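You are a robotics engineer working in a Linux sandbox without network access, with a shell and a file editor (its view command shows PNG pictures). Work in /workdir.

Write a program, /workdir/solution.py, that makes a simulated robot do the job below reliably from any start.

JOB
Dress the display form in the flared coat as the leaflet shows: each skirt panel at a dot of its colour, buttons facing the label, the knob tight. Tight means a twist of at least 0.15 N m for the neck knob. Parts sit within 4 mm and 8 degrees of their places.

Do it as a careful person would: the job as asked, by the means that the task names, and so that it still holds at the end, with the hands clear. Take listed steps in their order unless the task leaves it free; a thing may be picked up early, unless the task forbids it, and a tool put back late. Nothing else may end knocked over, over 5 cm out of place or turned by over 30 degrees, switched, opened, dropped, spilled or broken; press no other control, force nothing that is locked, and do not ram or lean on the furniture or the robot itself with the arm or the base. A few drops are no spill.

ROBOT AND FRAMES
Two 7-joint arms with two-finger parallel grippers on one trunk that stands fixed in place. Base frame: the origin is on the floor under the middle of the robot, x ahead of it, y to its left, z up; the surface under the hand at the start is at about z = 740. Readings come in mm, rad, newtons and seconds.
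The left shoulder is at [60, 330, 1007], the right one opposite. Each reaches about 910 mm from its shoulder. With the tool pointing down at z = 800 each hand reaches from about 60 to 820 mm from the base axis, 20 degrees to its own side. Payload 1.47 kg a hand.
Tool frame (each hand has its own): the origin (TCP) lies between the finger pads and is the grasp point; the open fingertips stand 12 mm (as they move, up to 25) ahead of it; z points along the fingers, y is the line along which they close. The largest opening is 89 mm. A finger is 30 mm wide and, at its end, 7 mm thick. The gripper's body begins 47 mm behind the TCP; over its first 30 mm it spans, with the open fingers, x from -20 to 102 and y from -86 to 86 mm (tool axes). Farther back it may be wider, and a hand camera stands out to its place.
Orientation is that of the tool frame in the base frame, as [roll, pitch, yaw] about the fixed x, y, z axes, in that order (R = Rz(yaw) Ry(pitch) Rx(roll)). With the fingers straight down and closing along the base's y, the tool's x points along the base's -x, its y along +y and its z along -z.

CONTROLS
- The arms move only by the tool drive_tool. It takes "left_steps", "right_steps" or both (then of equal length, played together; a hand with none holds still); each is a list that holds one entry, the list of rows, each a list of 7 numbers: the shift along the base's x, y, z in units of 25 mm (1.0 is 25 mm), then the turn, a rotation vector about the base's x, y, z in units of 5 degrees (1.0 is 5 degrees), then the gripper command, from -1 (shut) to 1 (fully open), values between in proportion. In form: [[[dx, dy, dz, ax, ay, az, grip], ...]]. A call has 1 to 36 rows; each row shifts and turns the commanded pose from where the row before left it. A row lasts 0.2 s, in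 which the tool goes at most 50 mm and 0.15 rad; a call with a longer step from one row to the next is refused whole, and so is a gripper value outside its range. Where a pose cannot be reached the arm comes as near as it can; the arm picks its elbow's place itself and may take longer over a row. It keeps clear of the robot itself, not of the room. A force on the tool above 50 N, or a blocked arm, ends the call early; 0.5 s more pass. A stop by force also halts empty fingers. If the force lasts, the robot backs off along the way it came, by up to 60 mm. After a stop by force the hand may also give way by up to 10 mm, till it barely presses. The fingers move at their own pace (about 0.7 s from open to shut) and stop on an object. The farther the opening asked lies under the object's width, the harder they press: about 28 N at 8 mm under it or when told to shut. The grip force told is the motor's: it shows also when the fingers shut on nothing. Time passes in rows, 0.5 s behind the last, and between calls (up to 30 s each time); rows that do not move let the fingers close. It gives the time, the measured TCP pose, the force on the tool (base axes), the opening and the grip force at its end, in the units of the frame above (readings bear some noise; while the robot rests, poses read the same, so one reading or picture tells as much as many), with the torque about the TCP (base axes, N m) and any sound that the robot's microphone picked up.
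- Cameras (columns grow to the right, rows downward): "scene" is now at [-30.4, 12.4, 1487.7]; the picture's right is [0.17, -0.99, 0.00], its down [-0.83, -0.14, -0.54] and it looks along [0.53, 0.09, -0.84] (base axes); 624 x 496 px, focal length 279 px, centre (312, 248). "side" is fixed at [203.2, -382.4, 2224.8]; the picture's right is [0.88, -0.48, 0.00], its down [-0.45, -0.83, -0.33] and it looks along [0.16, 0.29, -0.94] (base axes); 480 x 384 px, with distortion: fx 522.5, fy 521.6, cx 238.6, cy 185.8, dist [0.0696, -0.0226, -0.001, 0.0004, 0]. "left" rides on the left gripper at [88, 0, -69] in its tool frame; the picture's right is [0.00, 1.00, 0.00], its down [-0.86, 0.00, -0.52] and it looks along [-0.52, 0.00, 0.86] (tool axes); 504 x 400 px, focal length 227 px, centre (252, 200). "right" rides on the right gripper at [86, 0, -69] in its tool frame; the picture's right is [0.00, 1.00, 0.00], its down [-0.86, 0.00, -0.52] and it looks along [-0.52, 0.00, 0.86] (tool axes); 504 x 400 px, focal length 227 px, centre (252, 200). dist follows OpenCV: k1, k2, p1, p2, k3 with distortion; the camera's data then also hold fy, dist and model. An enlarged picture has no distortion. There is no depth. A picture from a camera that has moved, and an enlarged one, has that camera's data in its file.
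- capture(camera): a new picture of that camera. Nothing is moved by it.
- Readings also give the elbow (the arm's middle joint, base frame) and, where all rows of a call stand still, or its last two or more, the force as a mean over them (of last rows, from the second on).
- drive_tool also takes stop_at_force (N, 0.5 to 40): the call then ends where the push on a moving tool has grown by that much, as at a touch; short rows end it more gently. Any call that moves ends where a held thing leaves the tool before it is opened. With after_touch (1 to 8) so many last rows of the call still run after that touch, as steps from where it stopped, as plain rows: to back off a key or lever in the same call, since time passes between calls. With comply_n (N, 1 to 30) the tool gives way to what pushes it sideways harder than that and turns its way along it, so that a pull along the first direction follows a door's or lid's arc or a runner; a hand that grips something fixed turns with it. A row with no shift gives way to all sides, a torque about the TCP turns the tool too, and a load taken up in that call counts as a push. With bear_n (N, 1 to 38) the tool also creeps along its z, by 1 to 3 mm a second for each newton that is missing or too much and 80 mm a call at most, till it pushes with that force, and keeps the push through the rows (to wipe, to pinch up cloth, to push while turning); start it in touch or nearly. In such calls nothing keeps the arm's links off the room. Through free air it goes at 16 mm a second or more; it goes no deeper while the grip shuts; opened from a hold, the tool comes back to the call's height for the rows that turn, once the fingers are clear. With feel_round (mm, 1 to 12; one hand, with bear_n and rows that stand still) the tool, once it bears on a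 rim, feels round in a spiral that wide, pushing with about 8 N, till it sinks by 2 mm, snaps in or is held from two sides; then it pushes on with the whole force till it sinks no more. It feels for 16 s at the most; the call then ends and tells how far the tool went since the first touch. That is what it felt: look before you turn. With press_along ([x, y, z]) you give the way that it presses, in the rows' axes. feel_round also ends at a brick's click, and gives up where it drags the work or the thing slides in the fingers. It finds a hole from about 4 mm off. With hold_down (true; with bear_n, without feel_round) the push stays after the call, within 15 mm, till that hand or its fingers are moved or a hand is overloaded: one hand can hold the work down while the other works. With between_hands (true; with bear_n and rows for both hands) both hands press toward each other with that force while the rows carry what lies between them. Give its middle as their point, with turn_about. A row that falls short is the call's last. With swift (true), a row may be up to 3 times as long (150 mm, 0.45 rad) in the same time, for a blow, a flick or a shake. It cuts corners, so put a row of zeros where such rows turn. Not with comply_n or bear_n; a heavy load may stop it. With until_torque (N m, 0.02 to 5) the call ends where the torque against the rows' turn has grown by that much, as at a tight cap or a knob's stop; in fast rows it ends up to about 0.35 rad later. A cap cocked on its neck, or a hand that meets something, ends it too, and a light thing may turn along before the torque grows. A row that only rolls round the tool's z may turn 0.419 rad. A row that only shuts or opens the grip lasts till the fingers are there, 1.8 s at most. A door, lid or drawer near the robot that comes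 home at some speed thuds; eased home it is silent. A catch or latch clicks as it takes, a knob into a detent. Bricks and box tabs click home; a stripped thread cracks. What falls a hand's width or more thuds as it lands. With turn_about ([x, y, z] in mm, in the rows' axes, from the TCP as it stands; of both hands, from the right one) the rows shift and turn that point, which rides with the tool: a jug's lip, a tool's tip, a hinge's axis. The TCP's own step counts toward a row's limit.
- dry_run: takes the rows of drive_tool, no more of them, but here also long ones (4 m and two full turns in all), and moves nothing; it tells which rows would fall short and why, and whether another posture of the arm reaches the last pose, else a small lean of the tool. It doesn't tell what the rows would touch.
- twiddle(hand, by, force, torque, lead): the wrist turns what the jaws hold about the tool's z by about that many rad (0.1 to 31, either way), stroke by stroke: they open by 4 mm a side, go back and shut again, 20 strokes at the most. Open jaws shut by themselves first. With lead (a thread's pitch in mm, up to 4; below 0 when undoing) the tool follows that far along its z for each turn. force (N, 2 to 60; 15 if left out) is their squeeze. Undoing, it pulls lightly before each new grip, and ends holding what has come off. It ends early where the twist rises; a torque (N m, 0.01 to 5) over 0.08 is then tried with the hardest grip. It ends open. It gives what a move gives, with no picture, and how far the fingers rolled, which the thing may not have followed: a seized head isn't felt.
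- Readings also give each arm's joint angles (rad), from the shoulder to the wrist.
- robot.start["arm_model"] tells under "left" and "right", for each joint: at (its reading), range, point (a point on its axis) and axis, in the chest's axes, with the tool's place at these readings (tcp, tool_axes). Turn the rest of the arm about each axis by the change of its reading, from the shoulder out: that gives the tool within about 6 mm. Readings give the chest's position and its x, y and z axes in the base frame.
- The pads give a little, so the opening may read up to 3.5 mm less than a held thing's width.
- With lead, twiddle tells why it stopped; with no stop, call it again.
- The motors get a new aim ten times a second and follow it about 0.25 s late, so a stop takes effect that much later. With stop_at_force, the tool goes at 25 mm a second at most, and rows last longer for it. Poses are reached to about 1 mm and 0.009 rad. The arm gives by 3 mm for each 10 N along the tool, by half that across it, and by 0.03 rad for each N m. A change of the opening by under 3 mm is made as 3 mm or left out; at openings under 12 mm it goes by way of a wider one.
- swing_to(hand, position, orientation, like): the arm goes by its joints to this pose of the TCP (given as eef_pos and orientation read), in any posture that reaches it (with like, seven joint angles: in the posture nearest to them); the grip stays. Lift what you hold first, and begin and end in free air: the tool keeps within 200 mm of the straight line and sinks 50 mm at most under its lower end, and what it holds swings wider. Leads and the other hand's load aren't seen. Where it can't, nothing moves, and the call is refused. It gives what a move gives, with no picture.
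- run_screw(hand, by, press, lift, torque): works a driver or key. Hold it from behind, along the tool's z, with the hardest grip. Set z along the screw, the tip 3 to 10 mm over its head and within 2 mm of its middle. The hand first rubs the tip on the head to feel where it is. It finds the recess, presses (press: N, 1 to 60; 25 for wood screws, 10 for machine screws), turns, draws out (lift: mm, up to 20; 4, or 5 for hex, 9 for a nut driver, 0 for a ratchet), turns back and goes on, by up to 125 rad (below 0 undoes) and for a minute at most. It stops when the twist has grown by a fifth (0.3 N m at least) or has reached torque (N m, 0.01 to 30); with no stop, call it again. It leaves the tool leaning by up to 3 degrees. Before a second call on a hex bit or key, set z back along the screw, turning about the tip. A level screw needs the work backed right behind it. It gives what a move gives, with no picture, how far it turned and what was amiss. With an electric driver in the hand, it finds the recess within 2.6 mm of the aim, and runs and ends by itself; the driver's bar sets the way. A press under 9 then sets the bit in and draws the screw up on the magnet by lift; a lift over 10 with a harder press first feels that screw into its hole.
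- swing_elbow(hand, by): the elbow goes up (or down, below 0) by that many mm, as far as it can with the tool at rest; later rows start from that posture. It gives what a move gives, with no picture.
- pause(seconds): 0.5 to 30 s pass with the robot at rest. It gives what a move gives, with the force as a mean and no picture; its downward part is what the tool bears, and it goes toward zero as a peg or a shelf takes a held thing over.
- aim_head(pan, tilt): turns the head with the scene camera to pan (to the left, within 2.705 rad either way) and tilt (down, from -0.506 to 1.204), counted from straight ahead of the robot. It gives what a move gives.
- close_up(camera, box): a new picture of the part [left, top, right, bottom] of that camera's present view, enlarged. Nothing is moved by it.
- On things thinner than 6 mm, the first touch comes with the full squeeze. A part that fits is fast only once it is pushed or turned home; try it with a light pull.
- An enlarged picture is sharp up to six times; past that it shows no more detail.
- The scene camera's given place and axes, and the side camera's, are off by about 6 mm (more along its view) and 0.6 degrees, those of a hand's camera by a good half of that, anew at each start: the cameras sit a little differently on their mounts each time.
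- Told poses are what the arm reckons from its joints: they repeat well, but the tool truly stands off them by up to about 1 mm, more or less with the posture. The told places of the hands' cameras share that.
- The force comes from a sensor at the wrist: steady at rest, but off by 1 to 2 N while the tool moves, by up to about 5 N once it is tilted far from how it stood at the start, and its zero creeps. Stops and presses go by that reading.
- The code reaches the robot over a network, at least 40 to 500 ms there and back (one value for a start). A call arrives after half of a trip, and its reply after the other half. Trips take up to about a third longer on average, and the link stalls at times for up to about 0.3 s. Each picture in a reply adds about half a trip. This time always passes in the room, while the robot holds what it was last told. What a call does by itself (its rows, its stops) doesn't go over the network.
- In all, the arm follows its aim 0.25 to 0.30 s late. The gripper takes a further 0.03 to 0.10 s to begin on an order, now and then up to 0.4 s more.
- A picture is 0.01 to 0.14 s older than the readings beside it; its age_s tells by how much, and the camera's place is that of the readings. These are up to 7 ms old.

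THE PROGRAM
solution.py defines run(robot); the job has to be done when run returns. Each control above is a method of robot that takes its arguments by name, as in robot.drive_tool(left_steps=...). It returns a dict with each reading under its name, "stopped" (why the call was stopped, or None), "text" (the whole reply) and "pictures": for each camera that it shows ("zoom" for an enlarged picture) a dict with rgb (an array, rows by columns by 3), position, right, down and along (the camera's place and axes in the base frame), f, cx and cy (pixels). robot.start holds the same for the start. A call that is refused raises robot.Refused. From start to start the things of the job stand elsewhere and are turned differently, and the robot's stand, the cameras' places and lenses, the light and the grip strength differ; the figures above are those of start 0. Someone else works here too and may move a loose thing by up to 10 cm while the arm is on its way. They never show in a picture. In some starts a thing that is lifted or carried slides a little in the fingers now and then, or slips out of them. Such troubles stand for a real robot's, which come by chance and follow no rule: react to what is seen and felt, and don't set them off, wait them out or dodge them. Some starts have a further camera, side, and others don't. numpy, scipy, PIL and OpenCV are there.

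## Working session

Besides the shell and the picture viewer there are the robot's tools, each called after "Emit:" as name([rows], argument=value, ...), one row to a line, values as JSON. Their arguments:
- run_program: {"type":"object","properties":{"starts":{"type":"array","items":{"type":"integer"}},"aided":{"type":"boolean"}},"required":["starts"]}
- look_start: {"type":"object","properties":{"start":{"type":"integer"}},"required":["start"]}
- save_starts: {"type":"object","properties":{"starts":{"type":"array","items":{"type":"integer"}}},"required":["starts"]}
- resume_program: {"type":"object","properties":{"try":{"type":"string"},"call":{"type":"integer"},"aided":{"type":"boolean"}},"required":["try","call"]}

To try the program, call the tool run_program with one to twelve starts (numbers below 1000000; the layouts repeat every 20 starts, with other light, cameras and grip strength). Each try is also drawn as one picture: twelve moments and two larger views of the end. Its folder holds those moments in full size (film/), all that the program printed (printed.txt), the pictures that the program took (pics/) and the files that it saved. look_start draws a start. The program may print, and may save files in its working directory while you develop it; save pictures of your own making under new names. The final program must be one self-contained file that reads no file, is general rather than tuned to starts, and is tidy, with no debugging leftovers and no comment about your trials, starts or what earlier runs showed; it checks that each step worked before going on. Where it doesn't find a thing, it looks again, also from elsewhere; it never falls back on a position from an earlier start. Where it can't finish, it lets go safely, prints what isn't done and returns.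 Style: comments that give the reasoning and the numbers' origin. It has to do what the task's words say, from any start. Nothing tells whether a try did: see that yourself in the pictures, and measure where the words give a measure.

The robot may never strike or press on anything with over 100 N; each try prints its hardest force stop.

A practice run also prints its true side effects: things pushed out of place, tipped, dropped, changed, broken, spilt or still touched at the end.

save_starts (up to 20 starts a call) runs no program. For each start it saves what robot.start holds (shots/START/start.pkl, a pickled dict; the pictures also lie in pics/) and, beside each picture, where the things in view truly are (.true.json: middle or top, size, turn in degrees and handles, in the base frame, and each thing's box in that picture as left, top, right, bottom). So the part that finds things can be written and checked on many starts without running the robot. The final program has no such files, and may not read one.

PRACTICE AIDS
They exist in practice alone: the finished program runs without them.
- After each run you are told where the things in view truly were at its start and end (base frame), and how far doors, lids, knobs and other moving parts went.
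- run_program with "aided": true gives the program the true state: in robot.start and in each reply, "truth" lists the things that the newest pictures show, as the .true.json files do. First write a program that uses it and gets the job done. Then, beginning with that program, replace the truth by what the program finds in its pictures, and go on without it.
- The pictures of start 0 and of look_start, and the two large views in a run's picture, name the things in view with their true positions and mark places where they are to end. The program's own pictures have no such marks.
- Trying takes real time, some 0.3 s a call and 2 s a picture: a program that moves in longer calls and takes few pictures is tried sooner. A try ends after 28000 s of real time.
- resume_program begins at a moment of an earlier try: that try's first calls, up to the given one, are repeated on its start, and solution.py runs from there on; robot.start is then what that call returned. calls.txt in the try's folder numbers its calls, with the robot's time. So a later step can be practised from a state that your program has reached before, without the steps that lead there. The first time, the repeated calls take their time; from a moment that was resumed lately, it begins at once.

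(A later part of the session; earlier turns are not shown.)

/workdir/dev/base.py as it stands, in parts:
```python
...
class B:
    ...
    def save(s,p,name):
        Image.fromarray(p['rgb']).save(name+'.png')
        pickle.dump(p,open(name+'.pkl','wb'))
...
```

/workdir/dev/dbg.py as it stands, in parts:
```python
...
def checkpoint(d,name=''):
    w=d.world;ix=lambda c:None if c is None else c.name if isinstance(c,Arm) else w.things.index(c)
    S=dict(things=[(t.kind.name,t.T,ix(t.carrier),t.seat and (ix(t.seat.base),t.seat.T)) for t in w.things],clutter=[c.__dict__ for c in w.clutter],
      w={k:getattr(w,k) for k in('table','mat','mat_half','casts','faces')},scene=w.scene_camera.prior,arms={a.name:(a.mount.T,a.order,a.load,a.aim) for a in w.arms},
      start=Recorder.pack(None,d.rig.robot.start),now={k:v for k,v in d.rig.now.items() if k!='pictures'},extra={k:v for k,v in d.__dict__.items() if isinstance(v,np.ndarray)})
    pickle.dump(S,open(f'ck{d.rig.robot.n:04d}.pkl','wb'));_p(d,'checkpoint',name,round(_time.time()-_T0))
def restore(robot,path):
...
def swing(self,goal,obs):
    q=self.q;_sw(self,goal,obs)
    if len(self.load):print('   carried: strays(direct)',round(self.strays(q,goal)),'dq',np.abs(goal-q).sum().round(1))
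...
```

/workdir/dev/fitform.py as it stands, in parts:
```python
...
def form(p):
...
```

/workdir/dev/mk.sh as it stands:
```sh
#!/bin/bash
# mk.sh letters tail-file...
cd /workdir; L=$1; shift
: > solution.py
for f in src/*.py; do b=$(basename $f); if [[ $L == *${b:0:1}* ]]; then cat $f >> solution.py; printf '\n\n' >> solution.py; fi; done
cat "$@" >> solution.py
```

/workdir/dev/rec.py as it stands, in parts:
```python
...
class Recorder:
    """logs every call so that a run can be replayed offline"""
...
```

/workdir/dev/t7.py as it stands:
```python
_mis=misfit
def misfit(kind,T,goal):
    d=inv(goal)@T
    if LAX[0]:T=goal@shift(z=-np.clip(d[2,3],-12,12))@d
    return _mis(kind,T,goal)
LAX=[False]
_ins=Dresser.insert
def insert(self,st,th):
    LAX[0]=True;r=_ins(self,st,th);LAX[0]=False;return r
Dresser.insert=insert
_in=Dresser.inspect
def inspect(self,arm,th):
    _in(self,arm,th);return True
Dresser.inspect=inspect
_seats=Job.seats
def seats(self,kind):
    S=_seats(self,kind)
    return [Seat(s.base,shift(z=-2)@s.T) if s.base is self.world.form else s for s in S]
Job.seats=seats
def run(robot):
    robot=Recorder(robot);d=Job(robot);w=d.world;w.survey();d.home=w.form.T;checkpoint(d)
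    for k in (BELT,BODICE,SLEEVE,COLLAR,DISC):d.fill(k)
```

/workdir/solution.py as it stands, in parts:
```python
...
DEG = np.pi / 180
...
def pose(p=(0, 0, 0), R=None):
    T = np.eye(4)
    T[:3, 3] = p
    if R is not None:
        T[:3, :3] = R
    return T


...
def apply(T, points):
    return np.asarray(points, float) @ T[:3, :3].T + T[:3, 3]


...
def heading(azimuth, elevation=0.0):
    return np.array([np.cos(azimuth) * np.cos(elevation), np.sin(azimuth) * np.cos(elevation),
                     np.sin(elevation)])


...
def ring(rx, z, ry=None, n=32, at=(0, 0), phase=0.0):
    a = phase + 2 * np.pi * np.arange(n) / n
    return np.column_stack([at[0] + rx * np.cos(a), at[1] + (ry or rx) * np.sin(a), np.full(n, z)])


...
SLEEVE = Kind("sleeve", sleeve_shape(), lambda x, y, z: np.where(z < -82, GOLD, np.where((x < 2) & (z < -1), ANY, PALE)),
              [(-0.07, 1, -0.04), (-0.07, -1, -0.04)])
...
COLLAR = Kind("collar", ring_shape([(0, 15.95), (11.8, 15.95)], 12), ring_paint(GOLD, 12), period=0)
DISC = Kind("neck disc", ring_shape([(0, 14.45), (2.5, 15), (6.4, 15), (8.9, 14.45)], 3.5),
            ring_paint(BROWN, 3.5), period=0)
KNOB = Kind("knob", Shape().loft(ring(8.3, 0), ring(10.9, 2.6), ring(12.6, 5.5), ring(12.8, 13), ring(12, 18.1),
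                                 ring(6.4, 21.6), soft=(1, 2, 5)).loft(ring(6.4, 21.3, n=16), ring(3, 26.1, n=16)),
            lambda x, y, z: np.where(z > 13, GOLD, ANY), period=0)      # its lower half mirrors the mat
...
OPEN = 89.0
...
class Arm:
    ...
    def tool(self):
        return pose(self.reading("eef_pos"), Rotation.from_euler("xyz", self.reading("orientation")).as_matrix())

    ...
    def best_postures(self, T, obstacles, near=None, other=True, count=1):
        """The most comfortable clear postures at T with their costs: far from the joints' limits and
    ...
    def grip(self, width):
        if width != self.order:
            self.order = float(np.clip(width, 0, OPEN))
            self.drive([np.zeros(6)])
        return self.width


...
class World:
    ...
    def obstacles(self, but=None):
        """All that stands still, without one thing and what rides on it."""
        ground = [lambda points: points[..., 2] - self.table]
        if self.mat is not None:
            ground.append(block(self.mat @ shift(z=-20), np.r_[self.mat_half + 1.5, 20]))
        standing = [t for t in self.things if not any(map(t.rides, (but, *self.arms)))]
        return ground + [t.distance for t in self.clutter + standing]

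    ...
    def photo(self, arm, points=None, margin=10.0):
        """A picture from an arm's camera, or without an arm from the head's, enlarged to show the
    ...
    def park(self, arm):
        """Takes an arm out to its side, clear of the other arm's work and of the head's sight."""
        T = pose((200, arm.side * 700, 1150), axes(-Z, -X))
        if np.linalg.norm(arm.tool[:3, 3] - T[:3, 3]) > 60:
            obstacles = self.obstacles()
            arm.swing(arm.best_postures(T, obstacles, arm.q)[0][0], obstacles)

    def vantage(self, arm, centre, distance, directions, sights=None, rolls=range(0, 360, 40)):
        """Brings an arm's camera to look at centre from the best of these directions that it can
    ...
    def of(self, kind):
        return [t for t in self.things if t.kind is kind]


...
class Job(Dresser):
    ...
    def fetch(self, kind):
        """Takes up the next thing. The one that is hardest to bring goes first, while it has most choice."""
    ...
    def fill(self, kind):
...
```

```bash
cd /workdir && cat src/f_plan.py src/g_job.py
```

```text
# ---------------------------------------------------------------------------------------------
# Planning: which arm takes a thing, and how, so that it can also put it where it goes
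# ---------------------------------------------------------------------------------------------

# T is the tool's pose in the thing's axes; the fingers come and go at the opening.
Grip = namedtuple("Grip", "T width opening cost")
# A pose T at which a thing is taken or left, and the poses by which it gets from there to free air.
Stop = namedtuple("Stop", "T way thing tag", defaults=(None, None))
# How an arm serves a stop: the step by which the open hand backs off to free air, its posture there,
# and its posture at the end of the way.
Station = namedtuple("Station", "cost arm grip stop back q_back q_out")
Transfer = namedtuple("Transfer", "cost take leave")


def pinch(foot, up, side, lean, width, spare, cost, rise=1.5):
    """A grip on a line that rises from foot. The hand leans toward side, where its camera is, or away
    from it. The pads' lowest corner stays rise above foot, with the line well inside the pads."""
    up, side, way = unit(up), unit(side), 1 if lean >= 0 else -1
    back = np.cos(lean) * up + np.sin(lean) * side
    across = np.cos(lean) * side - np.sin(lean) * up
    corner = foot + rise * up + way * np.interp(abs(lean) / DEG, (0, 12, 45, 78, 90), (15, 7, 0, -7, -15)) * side
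    return Grip(pose(corner - way * 15 * across + tip(width) * back, axes(-back, across)), width, width + spare, cost)


def panel_grips():
    """By the rib, with the camera toward the tab: only so does it see the hole and the pin."""
    out, slope = unit([1, 0, FLARE]), unit([-FLARE, 0, 1])
    return [pinch(np.array([9.83 - FLARE * z, 0, z]), out, slope, lean * DEG, 10.1, 14, abs(lean) / 25 + extra)
            for z, extra in ((-45, 0), (-75, 0.6)) for lean in (0, 15, 28, 40, -15, -30, -45)]


def ring_grips(diameter, leans):
    return [pinch(np.zeros(3), Z, X, lean * DEG, diameter, 14, abs(lean) / 25 + extra, rise)
            for lean in leans for rise, extra in ((1.5, 0), (4.0, 1.5))]


def sleeve_grips():
    """By the top of the tube, from outside and above; or, for one that lies, across the tube's lower part."""
    return [pinch(np.array([9.5, 0, -9]), X, way * Z, way * lean * DEG, 21.4, 12, abs(lean - 50) / 40 + (way < 0))
            for way in (1, -1) for lean in (0, 30, 50, 70, 90)] + [
        pinch(apply(TUBE, (0, 0, -62)) - 9.4 * up, up, way * TUBE[:3, 2], lean * DEG, 19.5, 8, 2 + abs(lean) / 40)
        for up in (Y, -Y) for way in (1, -1) for lean in (0, 25, -25, 45, -45)]


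GRIPS = {
    **{kind: panel_grips() for kind in PANELS.values()},
    BELT: ring_grips(57.8, (-25, -30, -35, 35, -50, -60)),
    COLLAR: ring_grips(31.9, (0, 15, -15, 28, -30, -45)),
    DISC: ring_grips(30, (0, 15, -15, 28, -30, -45)),
    KNOB: ring_grips(25.6, (0, 15, -15, 28, -30, -45)),
    BODICE: [pinch(82.8 * Z, Z, heading(a * DEG), lean * DEG, 22, 16, abs(lean) / 30 + abs(np.sin(a * DEG)) / 2, 2.5)
             for a in range(0, 360, 45) for lean in (0, 20, -20, -40) + ((-60, -75, -90, 40, 60) if a % 180 == 0 else ())],
    SLEEVE: sleeve_grips(),
    FORM: [pinch(208 * Z, Z, side, lean * DEG, width, 18, abs(lean) / 40 + extra, 0)
           for side, width, extra in ((Y, 7, 0), (-Y, 7, 0), (X, 12, 0.3), (-X, 12, 0.3)) for lean in (0, 25, -25, 45, -65)],
}


def variants(kind, T):
    """Round things may be held and seated at any turn."""
    return [T @ turn(Z, a * DEG) for a in (range(0, 360, 30) if kind.period == 0 else (0,))]


def carry_cost(arm, a, b):
    return 0.12 * np.abs(b - a).sum() + max(0.0, arm.strays(a, b) - 40) / 50


class Planner:
    """Plans for one kind of thing and one state of the table."""

    def __init__(self, world, kind):
        self.world, self.kind, self.known = world, kind, {}

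    def stations(self, arm, grip, stops):
        """The ways in which an arm can serve any of the stops with this grip."""
        for stop in stops:
            if (arm, id(grip), id(stop)) not in self.known:
                self.known[arm, id(grip), id(stop)] = list(self._stations(arm, grip, stop)), grip, stop
        return [station for stop in stops for station in self.known[arm, id(grip), id(stop)][0]]

    def _stations(self, arm, grip, stop):
        tool = stop.T @ grip.T
        way = [T @ grip.T for T in stop.way]
        if not all(arm.may_reach(T) for T in (tool, way[-1])):
            return
        if self.kind is KNOB and stop.tag and (grip.T[2, 2] > -0.999 or np.hypot(*grip.T[:2, 3]) > 2):
            return      # the wrist can only screw it on about the tool's own axis
        obstacles = self.world.obstacles(but=stop.thing)
        itself = [t.distance for t in self.world.things if t.carrier is stop.thing is not None]
        itself.append(Thing(self.kind, stop.T).distance)
        for back in (shift(z=-d) for d in (45, 70, 100)):
            if clearance(placed(hand_balls(grip.opening), tool @ back), obstacles + itself) > 18:
                break
        room = 500.0
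        for width, path, things in ((grip.opening, [tool @ back], obstacles + itself), (grip.width, way, obstacles)):
            poses = np.array([tool] + [between(A, B, t) for A, B in zip([tool] + path, path)
                                       for t in np.linspace(1, 0, int(gap(A, B)[0] / 15) + 1, endpoint=False)])
            balls = placed(hand_balls(width), poses)
            # The fingers are placed to a millimetre; the rest of the hand is to keep 3 mm more.
            balls[..., 3] += 3 * (balls[..., 3] > 10)
            room = min(room, clearance(balls, things).min())
            if room < 0.5:
                return
        for q, cost in arm.best_postures(tool, obstacles + itself, other=False, count=3):
            q_back = arm.follow(q, [tool @ back], obstacles)
            q_out = None if q_back is None else arm.follow(q, way, obstacles)
            if q_out is not None:
                yield Station(cost + max(0, 1.3 - room), arm, grip, stop, back, q_back, q_out)

    def delivery(self, arm, grip, targets):
        """The best station at which an arm can leave what it holds now, or None."""
        return min(self.stations(arm, grip, targets), default=None,
                   key=lambda station: station.cost + carry_cost(arm, arm.q, station.q_out))

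    def transfer(self, sources, targets, grips):
        """The cheapest way to take the thing at one of the sources and leave it at one of the targets."""
        best = None
        for grip in sorted(grips, key=lambda g: g.cost):
            if best and best.cost < grip.cost + 2:
                break
            for arm in self.world.arms:
                for leave in self.stations(arm, grip, targets):
                    for take in self.stations(arm, grip, sources):
                        cost = grip.cost + take.cost + leave.cost
                        if best is None or cost < best.cost:
                            cost += carry_cost(arm, take.q_out, leave.q_out)
                            best = Transfer(cost, take, leave) if best is None or cost < best.cost else best
        return best
# ---------------------------------------------------------------------------------------------
# Handling
# ---------------------------------------------------------------------------------------------

# A place in the coat: the pose T in the axes of the thing that bears it.
Seat = namedtuple("Seat", "base T")

# The way out of a seat, in its axes: first to just above the pin, post or slot, then to free air.
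WAYS = {**dict.fromkeys(PANELS.values(), ((0, 0, 12), (22, 0, 32))), BELT: ((0, 0, 132), (0, 0, 155)),
        BODICE: ((0, 0, 120), (0, 0, 142)), SLEEVE: ((0, 0, 24), (25, 0, 44)), COLLAR: ((0, 0, 21), (0, 0, 58)),
        DISC: ((0, 0, 20), (0, 0, 45)), KNOB: ((0, 0, 12), (0, 0, 35))}
# A panel is offered with its hem 5 mm out, so that the tab lands first and the hem then swings in.
OFFERS = dict.fromkeys(PANELS.values(), turn(Y, -2.5 * DEG))
IN_HAND = (2.0, 0.8, 2.0, 0.04, 0.1, 0.04)      # between the pads a thing can slide and pivot
NUDGED = (0.7, 0.7, 0.4, 0.002, 0.002, 0.004)   # the form from one picture to the next


class Astray(Failed):
    """A thing is not where it was thought to be."""

    def __init__(self, thing):
        super().__init__(f"the {thing.kind.name} has gone astray")
        self.thing = thing


def misfit(kind, T, goal):
    """How far a thing at T is from the goal: mm at its origin or its middle, and the angle."""
    d = inv(goal) @ T
    points = np.array([np.zeros(3), kind.middle])
    angle = np.arccos(np.clip(d[2, 2], -1, 1)) if kind.period == 0 else np.linalg.norm(rotvec(d))
    return np.linalg.norm(apply(d, points) - points, axis=1).max(), angle


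class Dresser:
    def __init__(self, robot):
        self.rig = Rig(robot)
        self.world = World(self.rig)
        self.grip, self.missed = None, []       # the grip in use, and those that have failed

    # --- looking

    def views(self, arm, points, margin=15.0):
        """Pictures of these points from the hand's camera and, unless the arm hides them, the head's."""
        w = self.world
        eye = w.scene_camera.T[:3, 3]
        free = w.blockers()[-1].shape.hides(points, eye).mean() < 0.7
        return [w.photo(camera, points, margin) for camera in ([arm, None] if free else [arm])]

    def refit(self, thing, views, sigma, frame, guesses=(), good=0.72):
        """Fits a thing where it should be, and if that is poor, from other guesses (poses in frame's axes)."""
        start, best = thing.T, (-1, None)
        for guess in (None, np.eye(4), *guesses):
            thing.put(start if guess is None else frame @ guess @ inv(frame) @ start, thing.carrier)
            thing.loosen(sigma, frame)
            if guess is not None:
                slide(views[0], thing, thing.own[0], 10)
                thing.own[0].prior = thing.own[0].T.copy()
            best = max(best, (self.world.merit(thing, views, 3), thing.T), key=lambda b: b[0])
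            if best[0] > good:
                break
        thing.put(best[1], thing.carrier)
        return best[0]

    def check_hold(self, arm, thing, views=None):
        """Makes sure that the hand still holds the thing and, given pictures, measures how."""
        if arm.width < arm.order + 3:
            raise Astray(thing)
        if views:
            pivots = [turn(Y, a * DEG) for a in (10, -10, 20, -20, 32, -32, 45, -45)]
            if self.refit(thing, views, IN_HAND, arm.tool @ shift(z=20), pivots) < 0.5:
                raise Failed(f"the {thing.kind.name} is not to be made out in the hand")
            self.note_load(arm, thing)

    @staticmethod
    def note_load(arm, thing):
        points = apply(inv(arm.tool) @ thing.T, thing.kind.hull)
        arm.load = np.column_stack([points, np.full(len(points), 2.0)])

    def measure_coat(self, views, *also):
        """Fits the form with all that is on it, together with these things, which the caller has loosened.
        What the cameras' places are off by then drops out of the one's pose relative to the other."""
        form = self.world.form
        coat = [t for t in self.world.things if t.rides(form) and t not in also]
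        for doubt in (2.5, 8, 25):
            start = form.T
            form.loosen(np.multiply(NUDGED, np.array([doubt / 2.5] * 2 + [1, 1, 1, doubt / 2.5]) ** 1.5), start)
            if doubt > 10:
                slide(views[-1], form, form.own[0], doubt)
            pairs = [(view, t) for t in coat + list(also) for view in views]
            shares, counts = np.array(fit(pairs, min(doubt, 6))[:len(views) * len(coat)]).T
            if shares @ counts > 0.6 * counts.sum() > 20:
                return
        form.put(start)
        raise Astray(form)

    # --- where things are taken and left

    @staticmethod
    def targets(kind, seats):
        stops = []
        for seat in seats:
            for T in variants(kind, seat.T):
                offer = OFFERS.get(kind, np.eye(4))
                way = [seat.base.T @ T @ shift(*p) @ offer for p in WAYS[kind]]
                stops.append(Stop(seat.base.T @ T @ offer, way, None, Seat(seat.base, T)))
        return stops

    @staticmethod
    def sources(thing):
        stops = []
        for T in variants(thing.kind, thing.T):
            if thing.seat is None:
                way = [shift(z=45) @ T]
            else:
                seat = thing.seat.base.T @ thing.seat.T
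                way = [pose(apply(seat, p), T[:3, :3]) for p in WAYS[thing.kind]]
            stops.append(Stop(T, way, thing))
        return stops

    # --- the moves

    def take(self, station):
        """Goes to a thing, looks once more, grips it and lifts it clear. Tells whether it holds it."""
        w, arm, grip, stop = self.world, station.arm, station.grip, station.stop
        thing = stop.thing
        thing.put(stop.T, thing.carrier)
        w.park(arm.other)
        arm.grip(grip.opening)
        arm.swing(station.q_back, w.obstacles())
        views = self.views(arm, thing.corners)
        level = thing.seat is None and w.beyond_mat(thing.middle) < -thing.kind.radius
        if thing is w.form:
            self.measure_coat(views)
        elif self.refit(thing, views, RESTING if level else TIPPED, pose(thing.middle)) < 0.6:
            raise Astray(thing)
        if max(misfit(thing.kind, thing.T, stop.T) / np.array([4, 4 * DEG])) > 1:
            return False
        tool = thing.T @ grip.T
        arm.move(tool @ shift(z=-15), stop_at_force=6)
        if not arm.move(tool, speed=10, stop_at_force=3):
            arm.move(arm.tool @ shift(z=-0.7))
        if gap(arm.tool, tool)[0] > 3 or not -4 < arm.grip(grip.width - 9) - grip.width < 2:
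            self.missed.append(id(grip.T))
            arm.grip(grip.opening)
            arm.move(tool @ station.back)
            return False
        lift = [T @ inv(stop.T) @ arm.tool for T in stop.way]
        thing.put(arm.tool @ inv(grip.T), arm)
        self.grip, thing.seat = grip, None
        self.note_load(arm, thing)
        arm.move(lift[0], speed=25, stop_at_force=20)
        self.check_hold(arm, thing)
        if lift[1:]:
            arm.move(*lift[1:], speed=70)
        return True

    @staticmethod
    def release(station, thing, carrier=None):
        arm = station.arm
        thing.put(thing.T, carrier)
        arm.load = np.zeros((0, 4))
        arm.grip(station.grip.opening)
        arm.move(arm.aim @ station.back, speed=50)

    def sight(self, arm, thing, seat):
        """Measures the held thing and its seat in the same pictures. Gives the tool's pose in the thing's axes."""
        goal = seat.base.T @ seat.T
        self.check_hold(arm, thing)
        views = self.views(arm, np.vstack([thing.corners, apply(goal @ inv(thing.T), thing.corners)]), 25)
        self.check_hold(arm, thing, views)
        if seat.base is not self.world.form:
            seat.base.loosen(SETTLED)
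        self.measure_coat(views, thing.loosen(np.multiply(IN_HAND, 0.5), arm.tool @ shift(z=20)))
        return inv(thing.T) @ arm.tool

    def insert(self, station, thing):
        """Brings a held thing over its seat, lines it up by sight and lowers it. Tells whether it is home."""
        arm, seat, kind = station.arm, station.stop.tag, thing.kind
        offer, (hover, outside) = OFFERS.get(kind, np.eye(4)), WAYS[kind]

        def at(*offset):
            return seat.base.T @ seat.T @ shift(*offset) @ offer

        arm.swing(station.q_out, self.world.obstacles())
        hold = self.sight(arm, thing, seat)
        if max(gap(hold, station.grip.T) / np.array([6, 8 * DEG])) > 1:
            return False
        for _ in range(3):
            arm.move(at(*hover) @ hold, speed=50, stop_at_force=5)
            for _ in range(4):
                hold = self.sight(arm, thing, seat)
                miss = inv(at(*hover)) @ thing.T
                if np.linalg.norm(miss[:2, 3]) < 1.0 and misfit(kind, miss, np.eye(4))[1] < 1.2 * DEG:
                    break
                arm.move(at(*hover) @ hold, speed=15)
            # Slowly till it has entered; the stop at a touch comes 0.25 s late.
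            entered = max(0.7, hover[2] - 35)
            if arm.move(at(*hover) @ hold, at(0, 0, entered) @ hold, speed=6, stop_at_force=3) and entered > 1:
                if arm.move(at(0, 0, 8) @ hold, speed=20, stop_at_force=5):
                    arm.move(at(0, 0, 0.7) @ hold, speed=6, stop_at_force=3)
            hold = self.sight(arm, thing, seat)
            height = (inv(at()) @ thing.T)[2, 3]
            if kind is KNOB:
                return height < hover[2] - 3 and np.linalg.norm((inv(at()) @ thing.T)[:2, 3]) < 2
            if 2.5 < height < hover[2] - 9:      # it has entered, and only rubs
                arm.move(shift(z=0.7 - height) @ arm.tool, speed=12, stop_at_force=9)
                hold = self.sight(arm, thing, seat)
            if max(misfit(kind, thing.T, at()) / np.array([3, 6 * DEG])) < 1:
                return True
            arm.move(shift(z=at(*hover)[2, 3] - thing.T[2, 3]) @ arm.tool, speed=25, stop_at_force=12)
            hold = self.sight(arm, thing, seat)
        arm.move(at(*outside) @ hold, speed=50, stop_at_force=8)
        return False

    def lay_down(self, station, thing):
        arm, stop = station.arm, station.stop
        arm.swing(station.q_out, self.world.obstacles())
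        self.check_hold(arm, thing, self.views(arm, thing.corners))
        hold = inv(thing.T) @ arm.tool
        if max(gap(hold, station.grip.T) / np.array([6, 8 * DEG])) < 1:
            arm.move(shift(z=6) @ stop.T @ hold, stop_at_force=6)
            arm.move(shift(z=-2) @ stop.T @ hold, speed=8, stop_at_force=3)
            self.check_hold(arm, thing)
            self.release(station, thing)

    def screw(self, arm):
        for _ in range(3):
            r = self.rig.call("twiddle", hand=arm.name, by=31, lead=1.0, torque=0.22)
            print(r["text"])
            print({k: v for k, v in r.items() if k not in ("text", "pictures") and "left" not in k and "right" not in k})
            self.views(arm, apply(self.world.form.T, ring(25, 255)))
            if r["stopped"]:
                break
        arm.aim, arm.order = arm.tool, arm.width

    def inspect(self, arm, thing):
        """Measures a thing on the form. Tells whether it sits within 3 mm and 6 degrees of its place."""
        views = self.views(arm, thing.corners, 25)
        seat = thing.seat.base.T @ thing.seat.T
        if self.refit(thing, views, (1.5, 0.03), thing.T, [inv(thing.T) @ seat], good=1) < 0.5:
            raise Astray(thing)
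        self.measure_coat(views, thing.loosen((1.0, 0.03), thing.T))
        thing.loosen(SETTLED, thing.T)
        return max(misfit(thing.kind, thing.T, thing.seat.base.T @ thing.seat.T) / np.array([3, 6 * DEG])) < 1

    def move_form(self, angle, position):
        """Turns the form by the angle and brings it to the position. It weighs 1.3 kg, and hangs by its
        post just clear of the mat meanwhile, in as many strokes as the wrist needs."""
        w, form = self.world, self.world.form
        for _ in range(8):
            start, planner = form.T, Planner(w, FORM)
            if abs(angle) < 3 * DEG and np.linalg.norm((position - start[:3, 3])[:2]) < 4:
                return
            for share in (1, 0.67, 0.5, 0.34, 0.2):
                way = [pose(t * (position - start[:3, 3]) * [1, 1, 0] + 4 * Z) @ start @ turn(Z, t * angle)
                       for t in np.linspace(0, share, int(abs(share * angle) / (15 * DEG)) + 2)]
                stops, obstacles = [Stop(start, way, form)], w.obstacles(but=form)
                stations = [s for arm in w.arms for grip in self.grips(FORM) for s in planner.stations(arm, grip, stops)
                            if arm.follow(s.q_out, [way[-1] @ grip.T @ s.back], obstacles) is not None]
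                if stations:
                    break
            else:
                raise Failed("the form's post is out of reach")
            station = min(stations, key=lambda s: s.cost + s.grip.cost)
            if self.take(station):
                arm = station.arm
                arm.move(shift(z=start[2, 3] - form.T[2, 3] - 2.5) @ arm.tool, speed=8, stop_at_force=15)
                self.release(station, form)
                form.put(pose((*form.T[:2, 3], start[2, 3])) @ turn(Z, yaw_of(form.T)))
                self.measure_coat(self.views(arm, form.corners))
            angle -= share * angle + wrap(yaw_of(form.T) - yaw_of(start) - share * angle)
        raise Failed("the form cannot be turned")
```

```bash
cd /workdir && cat src/h_job.py dev/rec.py; head -42 dev/dbg.py; cat dev/off.py dev/sim.py dev/show.py dev/replay.py
```

```text
# ---------------------------------------------------------------------------------------------
# The job
# ---------------------------------------------------------------------------------------------

STEPS = [PANELS[RED], PANELS[PALE], BELT, BODICE, SLEEVE, COLLAR, DISC, KNOB]       # the leaflet's order
HANDY = 6.0         # a plan that costs more is weighed against turning the form or laying the thing elsewhere


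def pin_seat(form, face):
    return Seat(form, turn(Z, face * FACE) @ shift(19.5, 0, WAIST))


class Job(Dresser):
    def grips(self, kind):
        """A grip that has failed is tried less readily."""
        return [grip._replace(cost=grip.cost + 1.5 * self.missed.count(id(grip.T))) for grip in GRIPS[kind]]

    def seats(self, kind):
        """Each part lies on the one before: 2 mm of tabs, 12 of belt, the bodice's 82.8 to the shoulders
        and 99.8 to the top of the neck, 8.9 of disc."""
        w = self.world
        if kind in PANELS.values():
            return [pin_seat(w.form, face) for face in w.faces[kind.main]]
        if kind is SLEEVE:
            return [Seat(w.of(BODICE)[0], turn(Z, side * np.pi / 2) @ shift(30, 0, 82.8)) for side in (1, -1)]
        if kind is COLLAR:
            return [Seat(w.of(BODICE)[0], shift(z=82.8))]
        return [Seat(w.form, shift(z=WAIST + {BELT: 2, BODICE: 14, DISC: 113.8, KNOB: 122.7}[kind]))]

    def free(self, kind):
        """The seats for this kind that nothing sits in yet."""
        taken = [t.seat.T[:3, 3] for t in self.world.of(kind) if t.sits]
        return [seat for seat in self.seats(kind) if not any(np.allclose(seat.T[:3, 3], p) for p in taken)]

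    def loose(self, kind):
        """Where each thing of this kind that is still to go on can be taken. One that hangs badly comes first."""
        things = [t for t in self.world.of(kind) if not t.sits]
        return [self.sources(t) for t in [t for t in things if t.seat] or things]

    def better_turn(self, kind, cost):
        """A turn of the form after which the next panel costs clearly less than now, or None. Of those,
        the one that brings most open faces within easy reach, and if it can, the label back to the front."""
        w, form = self.world, self.world.form
        start, costs, options = form.T, {}, []
        form.put(self.home)
        for panel in PANELS.values():
            planner, sources = Planner(w, panel), sum(self.loose(panel), [])
            plans = [planner.transfer(sources, self.targets(panel, [pin_seat(form, k)]), GRIPS[panel]) for k in range(10)]
            costs[panel] = [plan.cost if plan else 99 for plan in plans]
        form.put(start)
        for k in range(10):
            now, then = ([costs[panel][(round(yaw_of(seat.T) / FACE) + k) % 10] for seat in self.free(panel)]
                         for panel in (kind, PANELS[PALE]))
            angle = wrap(yaw_of(self.home) + k * FACE - yaw_of(start))
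            if abs(angle) > FACE / 2 and min(now) + 2 < cost:
                options.append((np.minimum(now, 10).sum() + 0.3 * np.minimum(then, 10).sum() + 0.3 * abs(angle) + 4 * (k > 0), angle))
        return min(options)[1] if options else None

    def places(self, kind, T):
        """Places to lay a thing down, now at T: the way up that it came in the kit, and else as it is.
        They lie on the mat, clear of the rest, the nearest to the arms first."""
        w, stops = self.world, []
        x, y = w.mat_half - kind.radius - 15
        spots = [apply(w.mat, (u, v, 0)) for u in np.linspace(-x, x, 5) for v in np.linspace(-y, y, 11)]
        others = [t.distance for t in w.things if not any(map(t.rides, w.arms))]
        spots = [p for p in spots if clearance(np.array([[*p + 20 * Z, kind.radius]]), others) > 20]
        chosen = []
        for p in sorted(spots, key=lambda p: np.hypot(p[0] - 430, 0.5 * (abs(p[1]) - 120))):
            if len(chosen) < 4 and all(np.linalg.norm(p - c) > 110 for c in chosen):
                chosen.append(p)
        lying = max(kind.rests, key=lambda rest: rest[2, :3] @ T[2, :3])
        for rest in kind.rests[:1] + [lying] * (lying is not kind.rests[0]):
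            for p in chosen:
                poses = [pose(p) @ turn(Z, a * DEG) @ rest for a in range(0, 360, 45)]
                around = [Stop(U, [shift(z=45) @ U]) for U in poses]
                stops += [around] if kind.period == 0 else [[stop] for stop in around]
        return stops

    def relay(self, planner, T, targets, first_leg):
        """The cheapest first leg to a place from which the thing can go to its seat, with the cost of both."""
        best = None
        for count, stops in enumerate(self.places(planner.kind, T)):
            first = first_leg(stops)
            second = first and planner.transfer(stops, targets, GRIPS[planner.kind])
            if second and (best is None or first.cost + second.cost + 2 < best.cost):
                best = first._replace(cost=first.cost + second.cost + 2)
            if best and best.cost < HANDY + count / 4:
                break
        return best

    def fetch(self, kind):
        """Takes up the next thing. The one that is hardest to bring goes first, while it has most choice."""
        planner, grips = Planner(self.world, kind), self.grips(kind)
        targets, loose = self.targets(kind, self.free(kind)), self.loose(kind)
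        plans = [plan for sources in loose if (plan := planner.transfer(sources, targets, grips))]
        plan = max((p for p in plans if p.cost < HANDY), key=lambda p: p.cost, default=None)
        if plan is None:
            plan = min(plans, key=lambda p: p.cost, default=None)
            cost = plan.cost if plan else 50
            if kind in PANELS.values() and (angle := self.better_turn(kind, cost)) is not None:
                return self.move_form(angle, self.home[:3, 3])
            other = self.relay(planner, loose[0][0].T, targets, lambda stops: planner.transfer(sum(loose, []), stops, grips))
            plan = other if other and other.cost < cost else plan
        if plan is None:
            raise Failed(f"there is no way to bring the {kind.name}")
        self.direct = plan.leave.stop.tag is not None
        self.take(plan.take)

    def deliver(self, thing):
        """Puts a held thing on the form or, if it cannot go there as it is held, lays it down."""
        arm, kind, planner = thing.carrier, thing.kind, Planner(self.world, thing.kind)
        self.check_hold(arm, thing)
        self.check_hold(arm, thing, self.views(arm, thing.corners))
        grip, targets = self.grip._replace(T=inv(thing.T) @ arm.tool), self.targets(kind, self.free(kind))
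        station = self.direct and planner.delivery(arm, grip, targets)
        if not station:
            station = self.relay(planner, thing.T, targets, lambda stops: planner.delivery(arm, grip, stops))
            if station is None:
                raise Failed(f"there is no place to lay down the {kind.name}")
            self.lay_down(station, thing)
        elif self.insert(station, thing):
            thing.seat = station.stop.tag
            if kind is KNOB:
                self.screw(arm)
            self.release(station, thing, self.world.form)
            thing.sits = self.inspect(arm, thing)

    def find_again(self, thing):
        """Someone has moved a thing, or it has slipped from the hand."""
        w, near = self.world, thing.middle
        w.things.remove(thing)
        for arm in w.arms:
            if thing.carrier is arm:
                arm.load = np.zeros((0, 4))
        if not w.search([thing.kind], near):
            raise Failed(f"the {thing.kind.name} is not to be found again")

    def fill(self, kind):
        troubles = 0
        for _ in range(3 * len(self.seats(kind)) + 20):
            if not self.free(kind):
                return
            try:
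                held = [t for t in self.world.of(kind) if t.carrier in self.world.arms]
                self.deliver(held[0]) if held else self.fetch(kind)
            except Astray as trouble:
                self.find_again(trouble.thing)
            except Failed as trouble:
                print("TROUBLE", trouble)
                troubles += 1
                if troubles > 3:
                    raise
        raise Failed(f"the {kind.name} does not go on")

    def work(self):
        w = self.world
        w.survey()
        self.home = w.form.T
        for kind in STEPS:
            if kind is BELT:
                self.move_form(wrap(yaw_of(self.home) - yaw_of(w.form.T)), self.home[:3, 3])
            self.fill(kind)
        for arm in w.arms:
            w.park(arm)
import pickle,time as _time
from PIL import Image
np.set_printoptions(precision=2,suppress=True,linewidth=170)
class Recorder:
    """logs every call so that a run can be replayed offline"""
    def __init__(s,robot):
        s.r=robot;s.start=robot.start;s.Refused=robot.Refused;s.f=open('log.pkl','wb');pickle.dump(s.pack(robot.start),s.f);s.n=0
    def pack(s,r):
        r=dict(r);r['pictures']={k:{**p,'rgb':cv2.imencode('.png',p['rgb'])[1]} for k,p in r.get('pictures',{}).items()};return r
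    def __getattr__(s,name):
        def f(**k):
            s.n+=1
            try:r=getattr(s.r,name)(**k)
            except s.Refused as e:
                s.n-=1;pickle.dump((name,k,str(e)),s.f);s.f.flush();raise
            pickle.dump((name,k,s.pack(r)),s.f);s.f.flush();return r
        return f
# dev hooks: overlays, checkpoints, timing
import os,glob
_n=[0]
def _draw(view,bodies):
    im=view.rgb.copy()
    for b,col in bodies:
        for u in view.outline(b,4)[1].round().astype(int):im[u[1],u[0]]=col
    return im
def _save(self,name,views,main):
    w=self.world;ims=[_draw(v,[(t,(0,255,255) if t in main else (0,255,0)) for t in w.things]) for v in views]
    W=np.zeros((500,sum(i.shape[1] for i in ims),3),np.uint8);x=0
    for i in ims:W[:i.shape[0],x:x+i.shape[1]]=i[:500];x+=i.shape[1]
    Image.fromarray(W).save(f'o{self.rig.robot.n:04d}_{name}.jpg',quality=88)
def _wrap(cls,name,after):
    f=getattr(cls,name)
    def g(self,*a,**k):
        r=f(self,*a,**k);after(self,r,*a,**k);return r
    setattr(cls,name,g)
def _p(self,*a):print(f'[{self.rig.robot.n} {self.rig.now["time"]:.0f}s]',*a,flush=True)
def _tw(T):t=twist(T);t[3:]/=DEG;return t.round(1)
_refit=Dresser.refit
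def refit(self,thing,views,*a,**k):
    T0=thing.T;r=_refit(self,thing,views,*a,**k)
    _p(self,'refit',thing.kind.name,round(r,2),len(views),'moved',_tw(inv(T0)@thing.T));self._v=views
    if thing.carrier is None or r<.7:_save(self,'refit',views,[thing])
    return r
Dresser.refit=refit
def _sight(self,r,arm,thing,seat):
    _p(self,'  sight',_tw(inv(seat.base.T@seat.T)@thing.T),'F',arm.reading('contact_force').round(1),'w',arm.width);_save(self,'sight',self._v,[thing])
_wrap(Dresser,'sight',_sight)
def _insp(self,r,arm,thing):
    _p(self,'INSPECT',thing.kind.name,r,_tw(inv(thing.seat.base.T@thing.seat.T)@thing.T),'form',self.world.form.T[:3,3].round(1),round(yaw_of(self.world.form.T)/DEG,1));_save(self,'inspect',self._v,[thing])
_wrap(Dresser,'inspect',_insp)
def _take(self,r,st):
    g=st.grip;_p(self,'take',st.stop.thing.kind.name,st.arm.name,r,'cost',round(st.cost,1),'grip',[i for i,h in enumerate(GRIPS[st.stop.thing.kind]) if h.T is g.T],'w',st.arm.width,'F',st.arm.reading('contact_force').round(1))
_wrap(Dresser,'take',_take)
def _drive(self,r,*a,**k):
    if not r:print(f'[{self.rig.robot.n}]    stopped:',self.rig.now['stopped'],self.reading('contact_force').round(1),flush=True)
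_wrap(Arm,'drive',_drive)
KINDS={k.name:k for k in [FORM,*PANELS.values(),BELT,BODICE,SLEEVE,RACK,COLLAR,DISC,KNOB]}
def checkpoint(d,name=''):
    w=d.world;ix=lambda c:None if c is None else c.name if isinstance(c,Arm) else w.things.index(c)
"""offline world from a checkpoint"""
import sys,subprocess,types,pickle,glob
sys.path.insert(0,'/workdir/dev')
src=''.join(open(f).read()+'\n\n' for f in sorted(glob.glob('/workdir/src/*.py')))+open('/workdir/dev/rec.py').read()+open('/workdir/dev/dbg.py').read()
open('/tmp/all.py','w').write(src);exec(compile(src,'/tmp/all.py','exec'))
class Dummy:
    start={};Refused=KeyError
def ck(path):
    return restore(Dummy(),path if path[0]=='/' else '/workdir/runs/'+path)
# offline worlds from the saved truth
exec(open('/workdir/dev/tools.py').read());load_src(globals(),'ef')
import json,time
class Fake:
    def __init__(s,n):s.start=pickle.load(open(f'/workdir/shots/{n}/start.pkl','rb'))
def truth(n):
    T={}
    for f in glob.glob(f'/workdir/shots/{n}/pics/*.true.json'):
        for t in json.load(open(f))['things']:T[(t['name'],*t['centre'])]=t
    return list(T.values())
def world(n):
    w=World(Rig(Fake(n)));tr=truth(n)
    P=np.array([t['centre'] for t in tr if 'panel' in t['name']]);F=np.array([round((P[:,0].min()+152-10)/50)*50+10,(P[:,1].min()+P[:,1].max())/2])
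    w.mat=shift(F[0]-20,F[1],749);w.mat_half=np.array([178.5,438.5])
    w.form=Thing(FORM,shift(*F,765)@turn(Z,np.pi));w.things=[w.form];w.faces={RED:range(0,10,2),PALE:range(1,10,2)}
    for c,s in((RED,1),(PALE,-1)):
        for k in range(5):
            K=PANELS[c];R=K.rests[0];d=-apply(R,(0,0,0))[:2];yaw=s*np.pi/2-np.arctan2(d[1],d[0])
            w.things.append(Thing(K,shift(F[0]-152+66*k,F[1]+s*213,749)@turn(Z,yaw)@R))
    rack=Thing(RACK,shift(F[0]+60,F[1]+365,749));rack.shape=RACK.bulk;w.things+=[rack]+[Thing(SLEEVE,rack.T@h) for h in HOOKS]
    for t in tr:
        K={'waist belt':BELT,'coat bodice':BODICE,'stand collar':COLLAR,'neck disc':DISC}.get(t['name'])
        if K:
            c=t['centre'];T=shift(c[0],c[1],749)@turn(Z,(t['yaw']+(90 if K is BODICE else 0))*DEG)@K.rests[1 if t['tilt']>60 else 0]
            if t['tilt']<60:
                m=apply(T,K.middle);o=unit([w.beyond_mat(m+d)-w.beyond_mat(m) for d in np.eye(3)]);T=pose(m)@turn(np.cross(Z,o),t['tilt']*DEG)@pose(-m)@T
            w.things.append(Thing(K,w.set_down(K,T)))
    w.clutter=[Shape().loft(ring(85,740,at=(F[0]+250,F[1]+430),n=12),ring(45,815,at=(F[0]+250,F[1]+430),n=12)),Shape().box(F[0]+200,F[0]+320,F[1]-300,F[1]+300,740,980)]
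    return w,F
import sys;sys.path.insert(0,'/workdir/dev')
from replay import *
np.set_printoptions(precision=2,suppress=True,linewidth=200)
d,a,b=sys.argv[1],int(sys.argv[2]),int(sys.argv[3]);off=int(sys.argv[4]) if len(sys.argv)>4 else 0
C=[c for c in calls('/workdir/runs/'+d) if not isinstance(c[2],str)];ims=[]
for i,(n,k,r) in enumerate(C):
    i+=off
    if a<=i<=b and i>off:
        h=k.get('hand') or ('left' if 'left_steps' in k else 'right')
        if h+'_eef_pos' in r and n not in('capture','close_up'):
            rows=np.array(k.get(h+'_steps',[[[0]*7]]))[0]
            print(i,n,h,len(rows),rows[:,:3].sum(0)*25,round((rows[-1,6]+1)*44.5,1),'->',np.array(r[h+'_eef_pos']),'F',np.array(r[h+'_contact_force']),'T',np.array(r[h+'_wrist_torque']),'w',r[h+'_width'],r[h+'_grasp_force'],r['stopped'] or '',*([r['text'][:400]] if n=='twiddle' else []))
        else:
            print(i,n,k.get('camera'))
            for p in r['pictures'].values():cv2.imwrite(f'/tmp/c{i}.png',cv2.imdecode(p['rgb'],1)[...,::-1])
import pickle,cv2,numpy as np,glob
def unpack(r):
    r=dict(r);r['pictures']={k:{**p,'rgb':cv2.imdecode(p['rgb'],1)} for k,p in r.get('pictures',{}).items()};return r
class End(Exception):pass
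class Replay:
    class Refused(Exception):pass
    def __init__(s,d):
        s.f=open(d+'/log.pkl','rb');s.start=unpack(pickle.load(s.f));s.n=0;s.last=None
    def __getattr__(s,name):
        def f(**k):
            try:nm,kw,r=pickle.load(s.f)
            except EOFError:raise End(name)
            s.n+=1
            if nm!=name:raise End(f'{s.n} {nm} != {name}')
            s.last=(nm,kw,r)
            if isinstance(r,str):raise s.Refused(r)
            return unpack(r)
        return f
def calls(d):
    f=open(d+'/log.pkl','rb');out=[('start',{},pickle.load(f))]
    while True:
        try:out.append(pickle.load(f))
        except EOFError:return out
def load(letters='abcdefgh',g=None):
    g={} if g is None else g
    for f in sorted(glob.glob('/workdir/src/*.py')):
        if f.split('/')[-1][0] in letters:exec(compile(open(f).read(),f,'exec'),g)
    return g
```

```bash
cd /workdir && cat > dev/t8.py <<'EOF'
exec(open('/workdir/dev/t7.py').read().split('def run')[0])
def show(d,th,name,dirs):
    w=d.world;arm=th.carrier;o=arm.other
    T=pose((430,arm.side*60,1080),arm.tool[:3,:3])
    arm.swing(arm.best_postures(T,w.obstacles(),arm.q)[0][0],w.obstacles());o.grip(OPEN)
    for i,(a,e) in enumerate(dirs):
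        az=-arm.side*np.pi/2+a*DEG
        if w.vantage(o,apply(th.T,(0,0,0)),200,[heading(az,e*DEG),heading(az,(e+10)*DEG)]) is not None:
            v=w.photo(o,apply(th.T,ring(18,0,n=6)) if i%2 else th.corners,12);Image.fromarray(v.rgb).save(f'{name}{i}.png')
            pickle.dump((v.rgb,v.f,v.centre,v.T,th.T),open(f'{name}{i}.pkl','wb'))
    w.park(o)
def run(robot):
    robot=Recorder(robot);d=restore(robot,'/workdir/runs/018_start0/ck0117.pkl');w=d.world;d.home=w.form.T
    for k in (SLEEVE,COLLAR,DISC,KNOB):
        if k is not SLEEVE:
            while not any(t.carrier in w.arms for t in w.of(k)):d.fetch(k)
            th=[t for t in w.of(k) if t.carrier in w.arms][0]
            show(d,th,k.name[:3],[(0,-40),(40,-20)])
        d.fill(k)
        if k is not KNOB:checkpoint(d)
EOF
tail -15 dev/dbg.py; dev/mk.sh abcdefgh dev/rec.py dev/dbg.py dev/t8.py; python -m py_compile solution.py
```

```text
    if not any(len(a.load) for a in self.world.arms):checkpoint(self)
_wrap(Job,'deliver',_ck)
_wrap(Job,'move_form',lambda self,r,a,p:_p(self,'FORM turned',round(a/DEG),self.world.form.T[:3,3].round(1),round(yaw_of(self.world.form.T)/DEG,1)))
_wrap(Job,'lay_down',lambda self,r,st,t:_p(self,'LAID',t.kind.name,t.middle.round(0),t.carrier))
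_wrap(World,'survey',lambda self,r:print('survey',[(t.kind.name[:5],*t.middle.round(0).tolist()) for t in self.things if t.kind not in PANELS.values()],round(_time.time()-_T0)))
_fa=Job.find_again
def find_again(self,t):
    _p(self,'ASTRAY',t.kind.name,t.middle.round(0),t.carrier and getattr(t.carrier,'name','on form'));checkpoint(self);_fa(self,t)
    n=self.world.things[-1];_p(self,'FOUND',n.kind.name,n.middle.round(0),'up',n.T[2,:3].round(2));checkpoint(self)
Job.find_again=find_again
_sw=Arm.swing
def swing(self,goal,obs):
    q=self.q;_sw(self,goal,obs)
    if len(self.load):print('   carried: strays(direct)',round(self.strays(q,goal)),'dq',np.abs(goal-q).sum().round(1))
Arm.swing=swing
```

Emit:
resume_program(try="runs/018_start0", call=117)

```text
start 0: the program crashed; ended at 482 s after 183 calls; force stops 0; side effects: form knob is still touched; picture: runs/021_start0/film.png
truly, at the start (base frame, mm): skirt panel middle [358.0, 323.0, 755.0], turned 180.0 degrees; skirt panel middle [424.0, 323.0, 755.0], turned 180.0 degrees; skirt panel middle [490.0, 323.0, 755.0], turned 180.0 degrees; skirt panel middle [556.0, 323.0, 755.0], turned 180.0 degrees; skirt panel middle [622.0, 323.0, 755.0], turned 180.0 degrees; skirt panel middle [358.0, -103.0, 755.0], turned 0.0 degrees; skirt panel middle [424.0, -103.0, 755.0], turned 0.0 degrees; skirt panel middle [490.0, -103.0, 755.0], turned 0.0 degrees; skirt panel middle [556.0, -103.0, 755.0], turned 0.0 degrees; skirt panel middle [622.0, -103.0, 755.0], turned 0.0 degrees; coat sleeve middle [570.0, 507.0, 816.0], turned 90.0 degrees; coat sleeve middle [570.0, 443.0, 816.0], turned -90.0 degrees; waist belt middle [320.0, -313.0, 754.0], turned -35.0 degrees; coat bodice middle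 [337.0, 472.0, 799.0], turned 92.0 degrees; stand collar middle [644.0, -308.0, 755.0], turned -28.0 degrees; neck disc middle [530.0, -305.0, 753.0], turned -5.0 degrees
truly, at the end (base frame, mm): skirt panel middle [358.0, 323.0, 755.0], turned 180.0 degrees; skirt panel middle [424.0, 323.0, 755.0], turned 180.0 degrees; skirt panel middle [490.0, 323.0, 755.0], turned 180.0 degrees; skirt panel middle [556.0, 323.0, 755.0], turned 180.0 degrees; skirt panel middle [622.0, 323.0, 755.0], turned 180.0 degrees; skirt panel middle [358.0, -103.0, 755.0], turned 0.0 degrees; skirt panel middle [424.0, -103.0, 755.0], turned 0.0 degrees; skirt panel middle [490.0, -103.0, 755.0], turned 0.0 degrees; skirt panel middle [556.0, -103.0, 755.0], turned 0.0 degrees; skirt panel middle [622.0, -103.0, 755.0], turned 0.0 degrees; coat sleeve middle [510.0, 160.0, 940.0], turned 90.0 degrees; coat sleeve middle [511.0, 60.0, 939.0], turned -90.0 degrees; waist belt middle [510.0, 110.0, 896.0], turned 127.0 degrees; coat bodice middle [510.0, 110.0, 952.0], turned -90.0 degrees; stand collar middle [511.0, 110.0, 991.0], turned 34.0 degrees; neck disc middle [510.0, 111.0, 1006.0], turned 22.0 degrees
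77 458s] refit knob 0.87 2 moved [-0.1 -0.1 -0.2  0.1 -0.2 -0. ]
[277 458s] ASTRAY form [513. 109. 890.] None
[277 458s] checkpoint  271
   carried: strays(direct) 141 dq 8.5
[290 482s] FOUND form [511. 110. 884.] up [-0.    0.01  1.  ]
Traceback (most recent call last):
  File "solution.py", line 1959, in fill
    self.deliver(held[0]) if held else self.fetch(kind)
    ~~~~~~~~~~~~^^^^^^^^^
  File "solution.py", line 2014, in g
    r=f(self,*a,**k);after(self,r,*a,**k);return r
  File "solution.py", line 1935, in deliver
    elif self.insert(station, thing):
         ~~~~~~~~~~~^^^^^^^^^^^^^^^^
  File "<string>", line 9, in insert
  File "solution.py", line 1725, in insert
    hold = self.sight(arm, thing, seat)
  File "solution.py", line 2014, in g
    r=f(self,*a,**k);after(self,r,*a,**k);return r
  File "solution.py", line 1713, in sight
    self.measure_coat(views, thing.loosen(np.multiply(IN_HAND, 0.5), arm.tool @ shift(z=20)))
    ~~~~~~~~~~~~~~~~~^^^^^^^^^^^^^^^^^^^^^^^^^^^^^^^^^^^^^^^^^^^^^^^^^^^^^^^^^^^^^^^^^^^^^^^^
  File "solution.py", line 1634, in measure_coat
    raise Astray(form)
<run_path>.Astray: the form has gone astray

During handling of the above exception, another exception occurred:

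Traceback (most recent call last):
  File "solution.py", line 2093, in run
    d.fill(k)
    ~~~~~~^^^
  File "solution.py", line 1961, in fill
    self.find_again(trouble.thing)
    ~~~~~~~~~~~~~~~^^^^^^^^^^^^^^^
  File "solution.py", line 2068, in find_again
    n=self.world.things[-1];_p(self,'FOUND',n.kind.name,n.middle.round(0),'up',n.T[2,:3].round(2));checkpoint(self)
                                                                                                   ~~~~~~~~~~^^^^^^
  File "solution.py", line 2040, in checkpoint
    S=dict(things=[(t.kind.name,t.T,ix(t.carrier),t.seat and (ix(t.seat.base),t.seat.T)) for t in w.things],clutter=[c.__dict__ for c in w.clutter],
                                    ~~^^^^^^^^^^^
  File "solution.py", line 2039, in <lambda>
    w=d.world;ix=lambda c:None if c is None else c.name if isinstance(c,Arm) else w.things.index(c)
                                                                                  ~~~~~~~~~~~~~~^^^
ValueError: <<run_path>.Thing object at 0x7f36eb183380> is not in list
```

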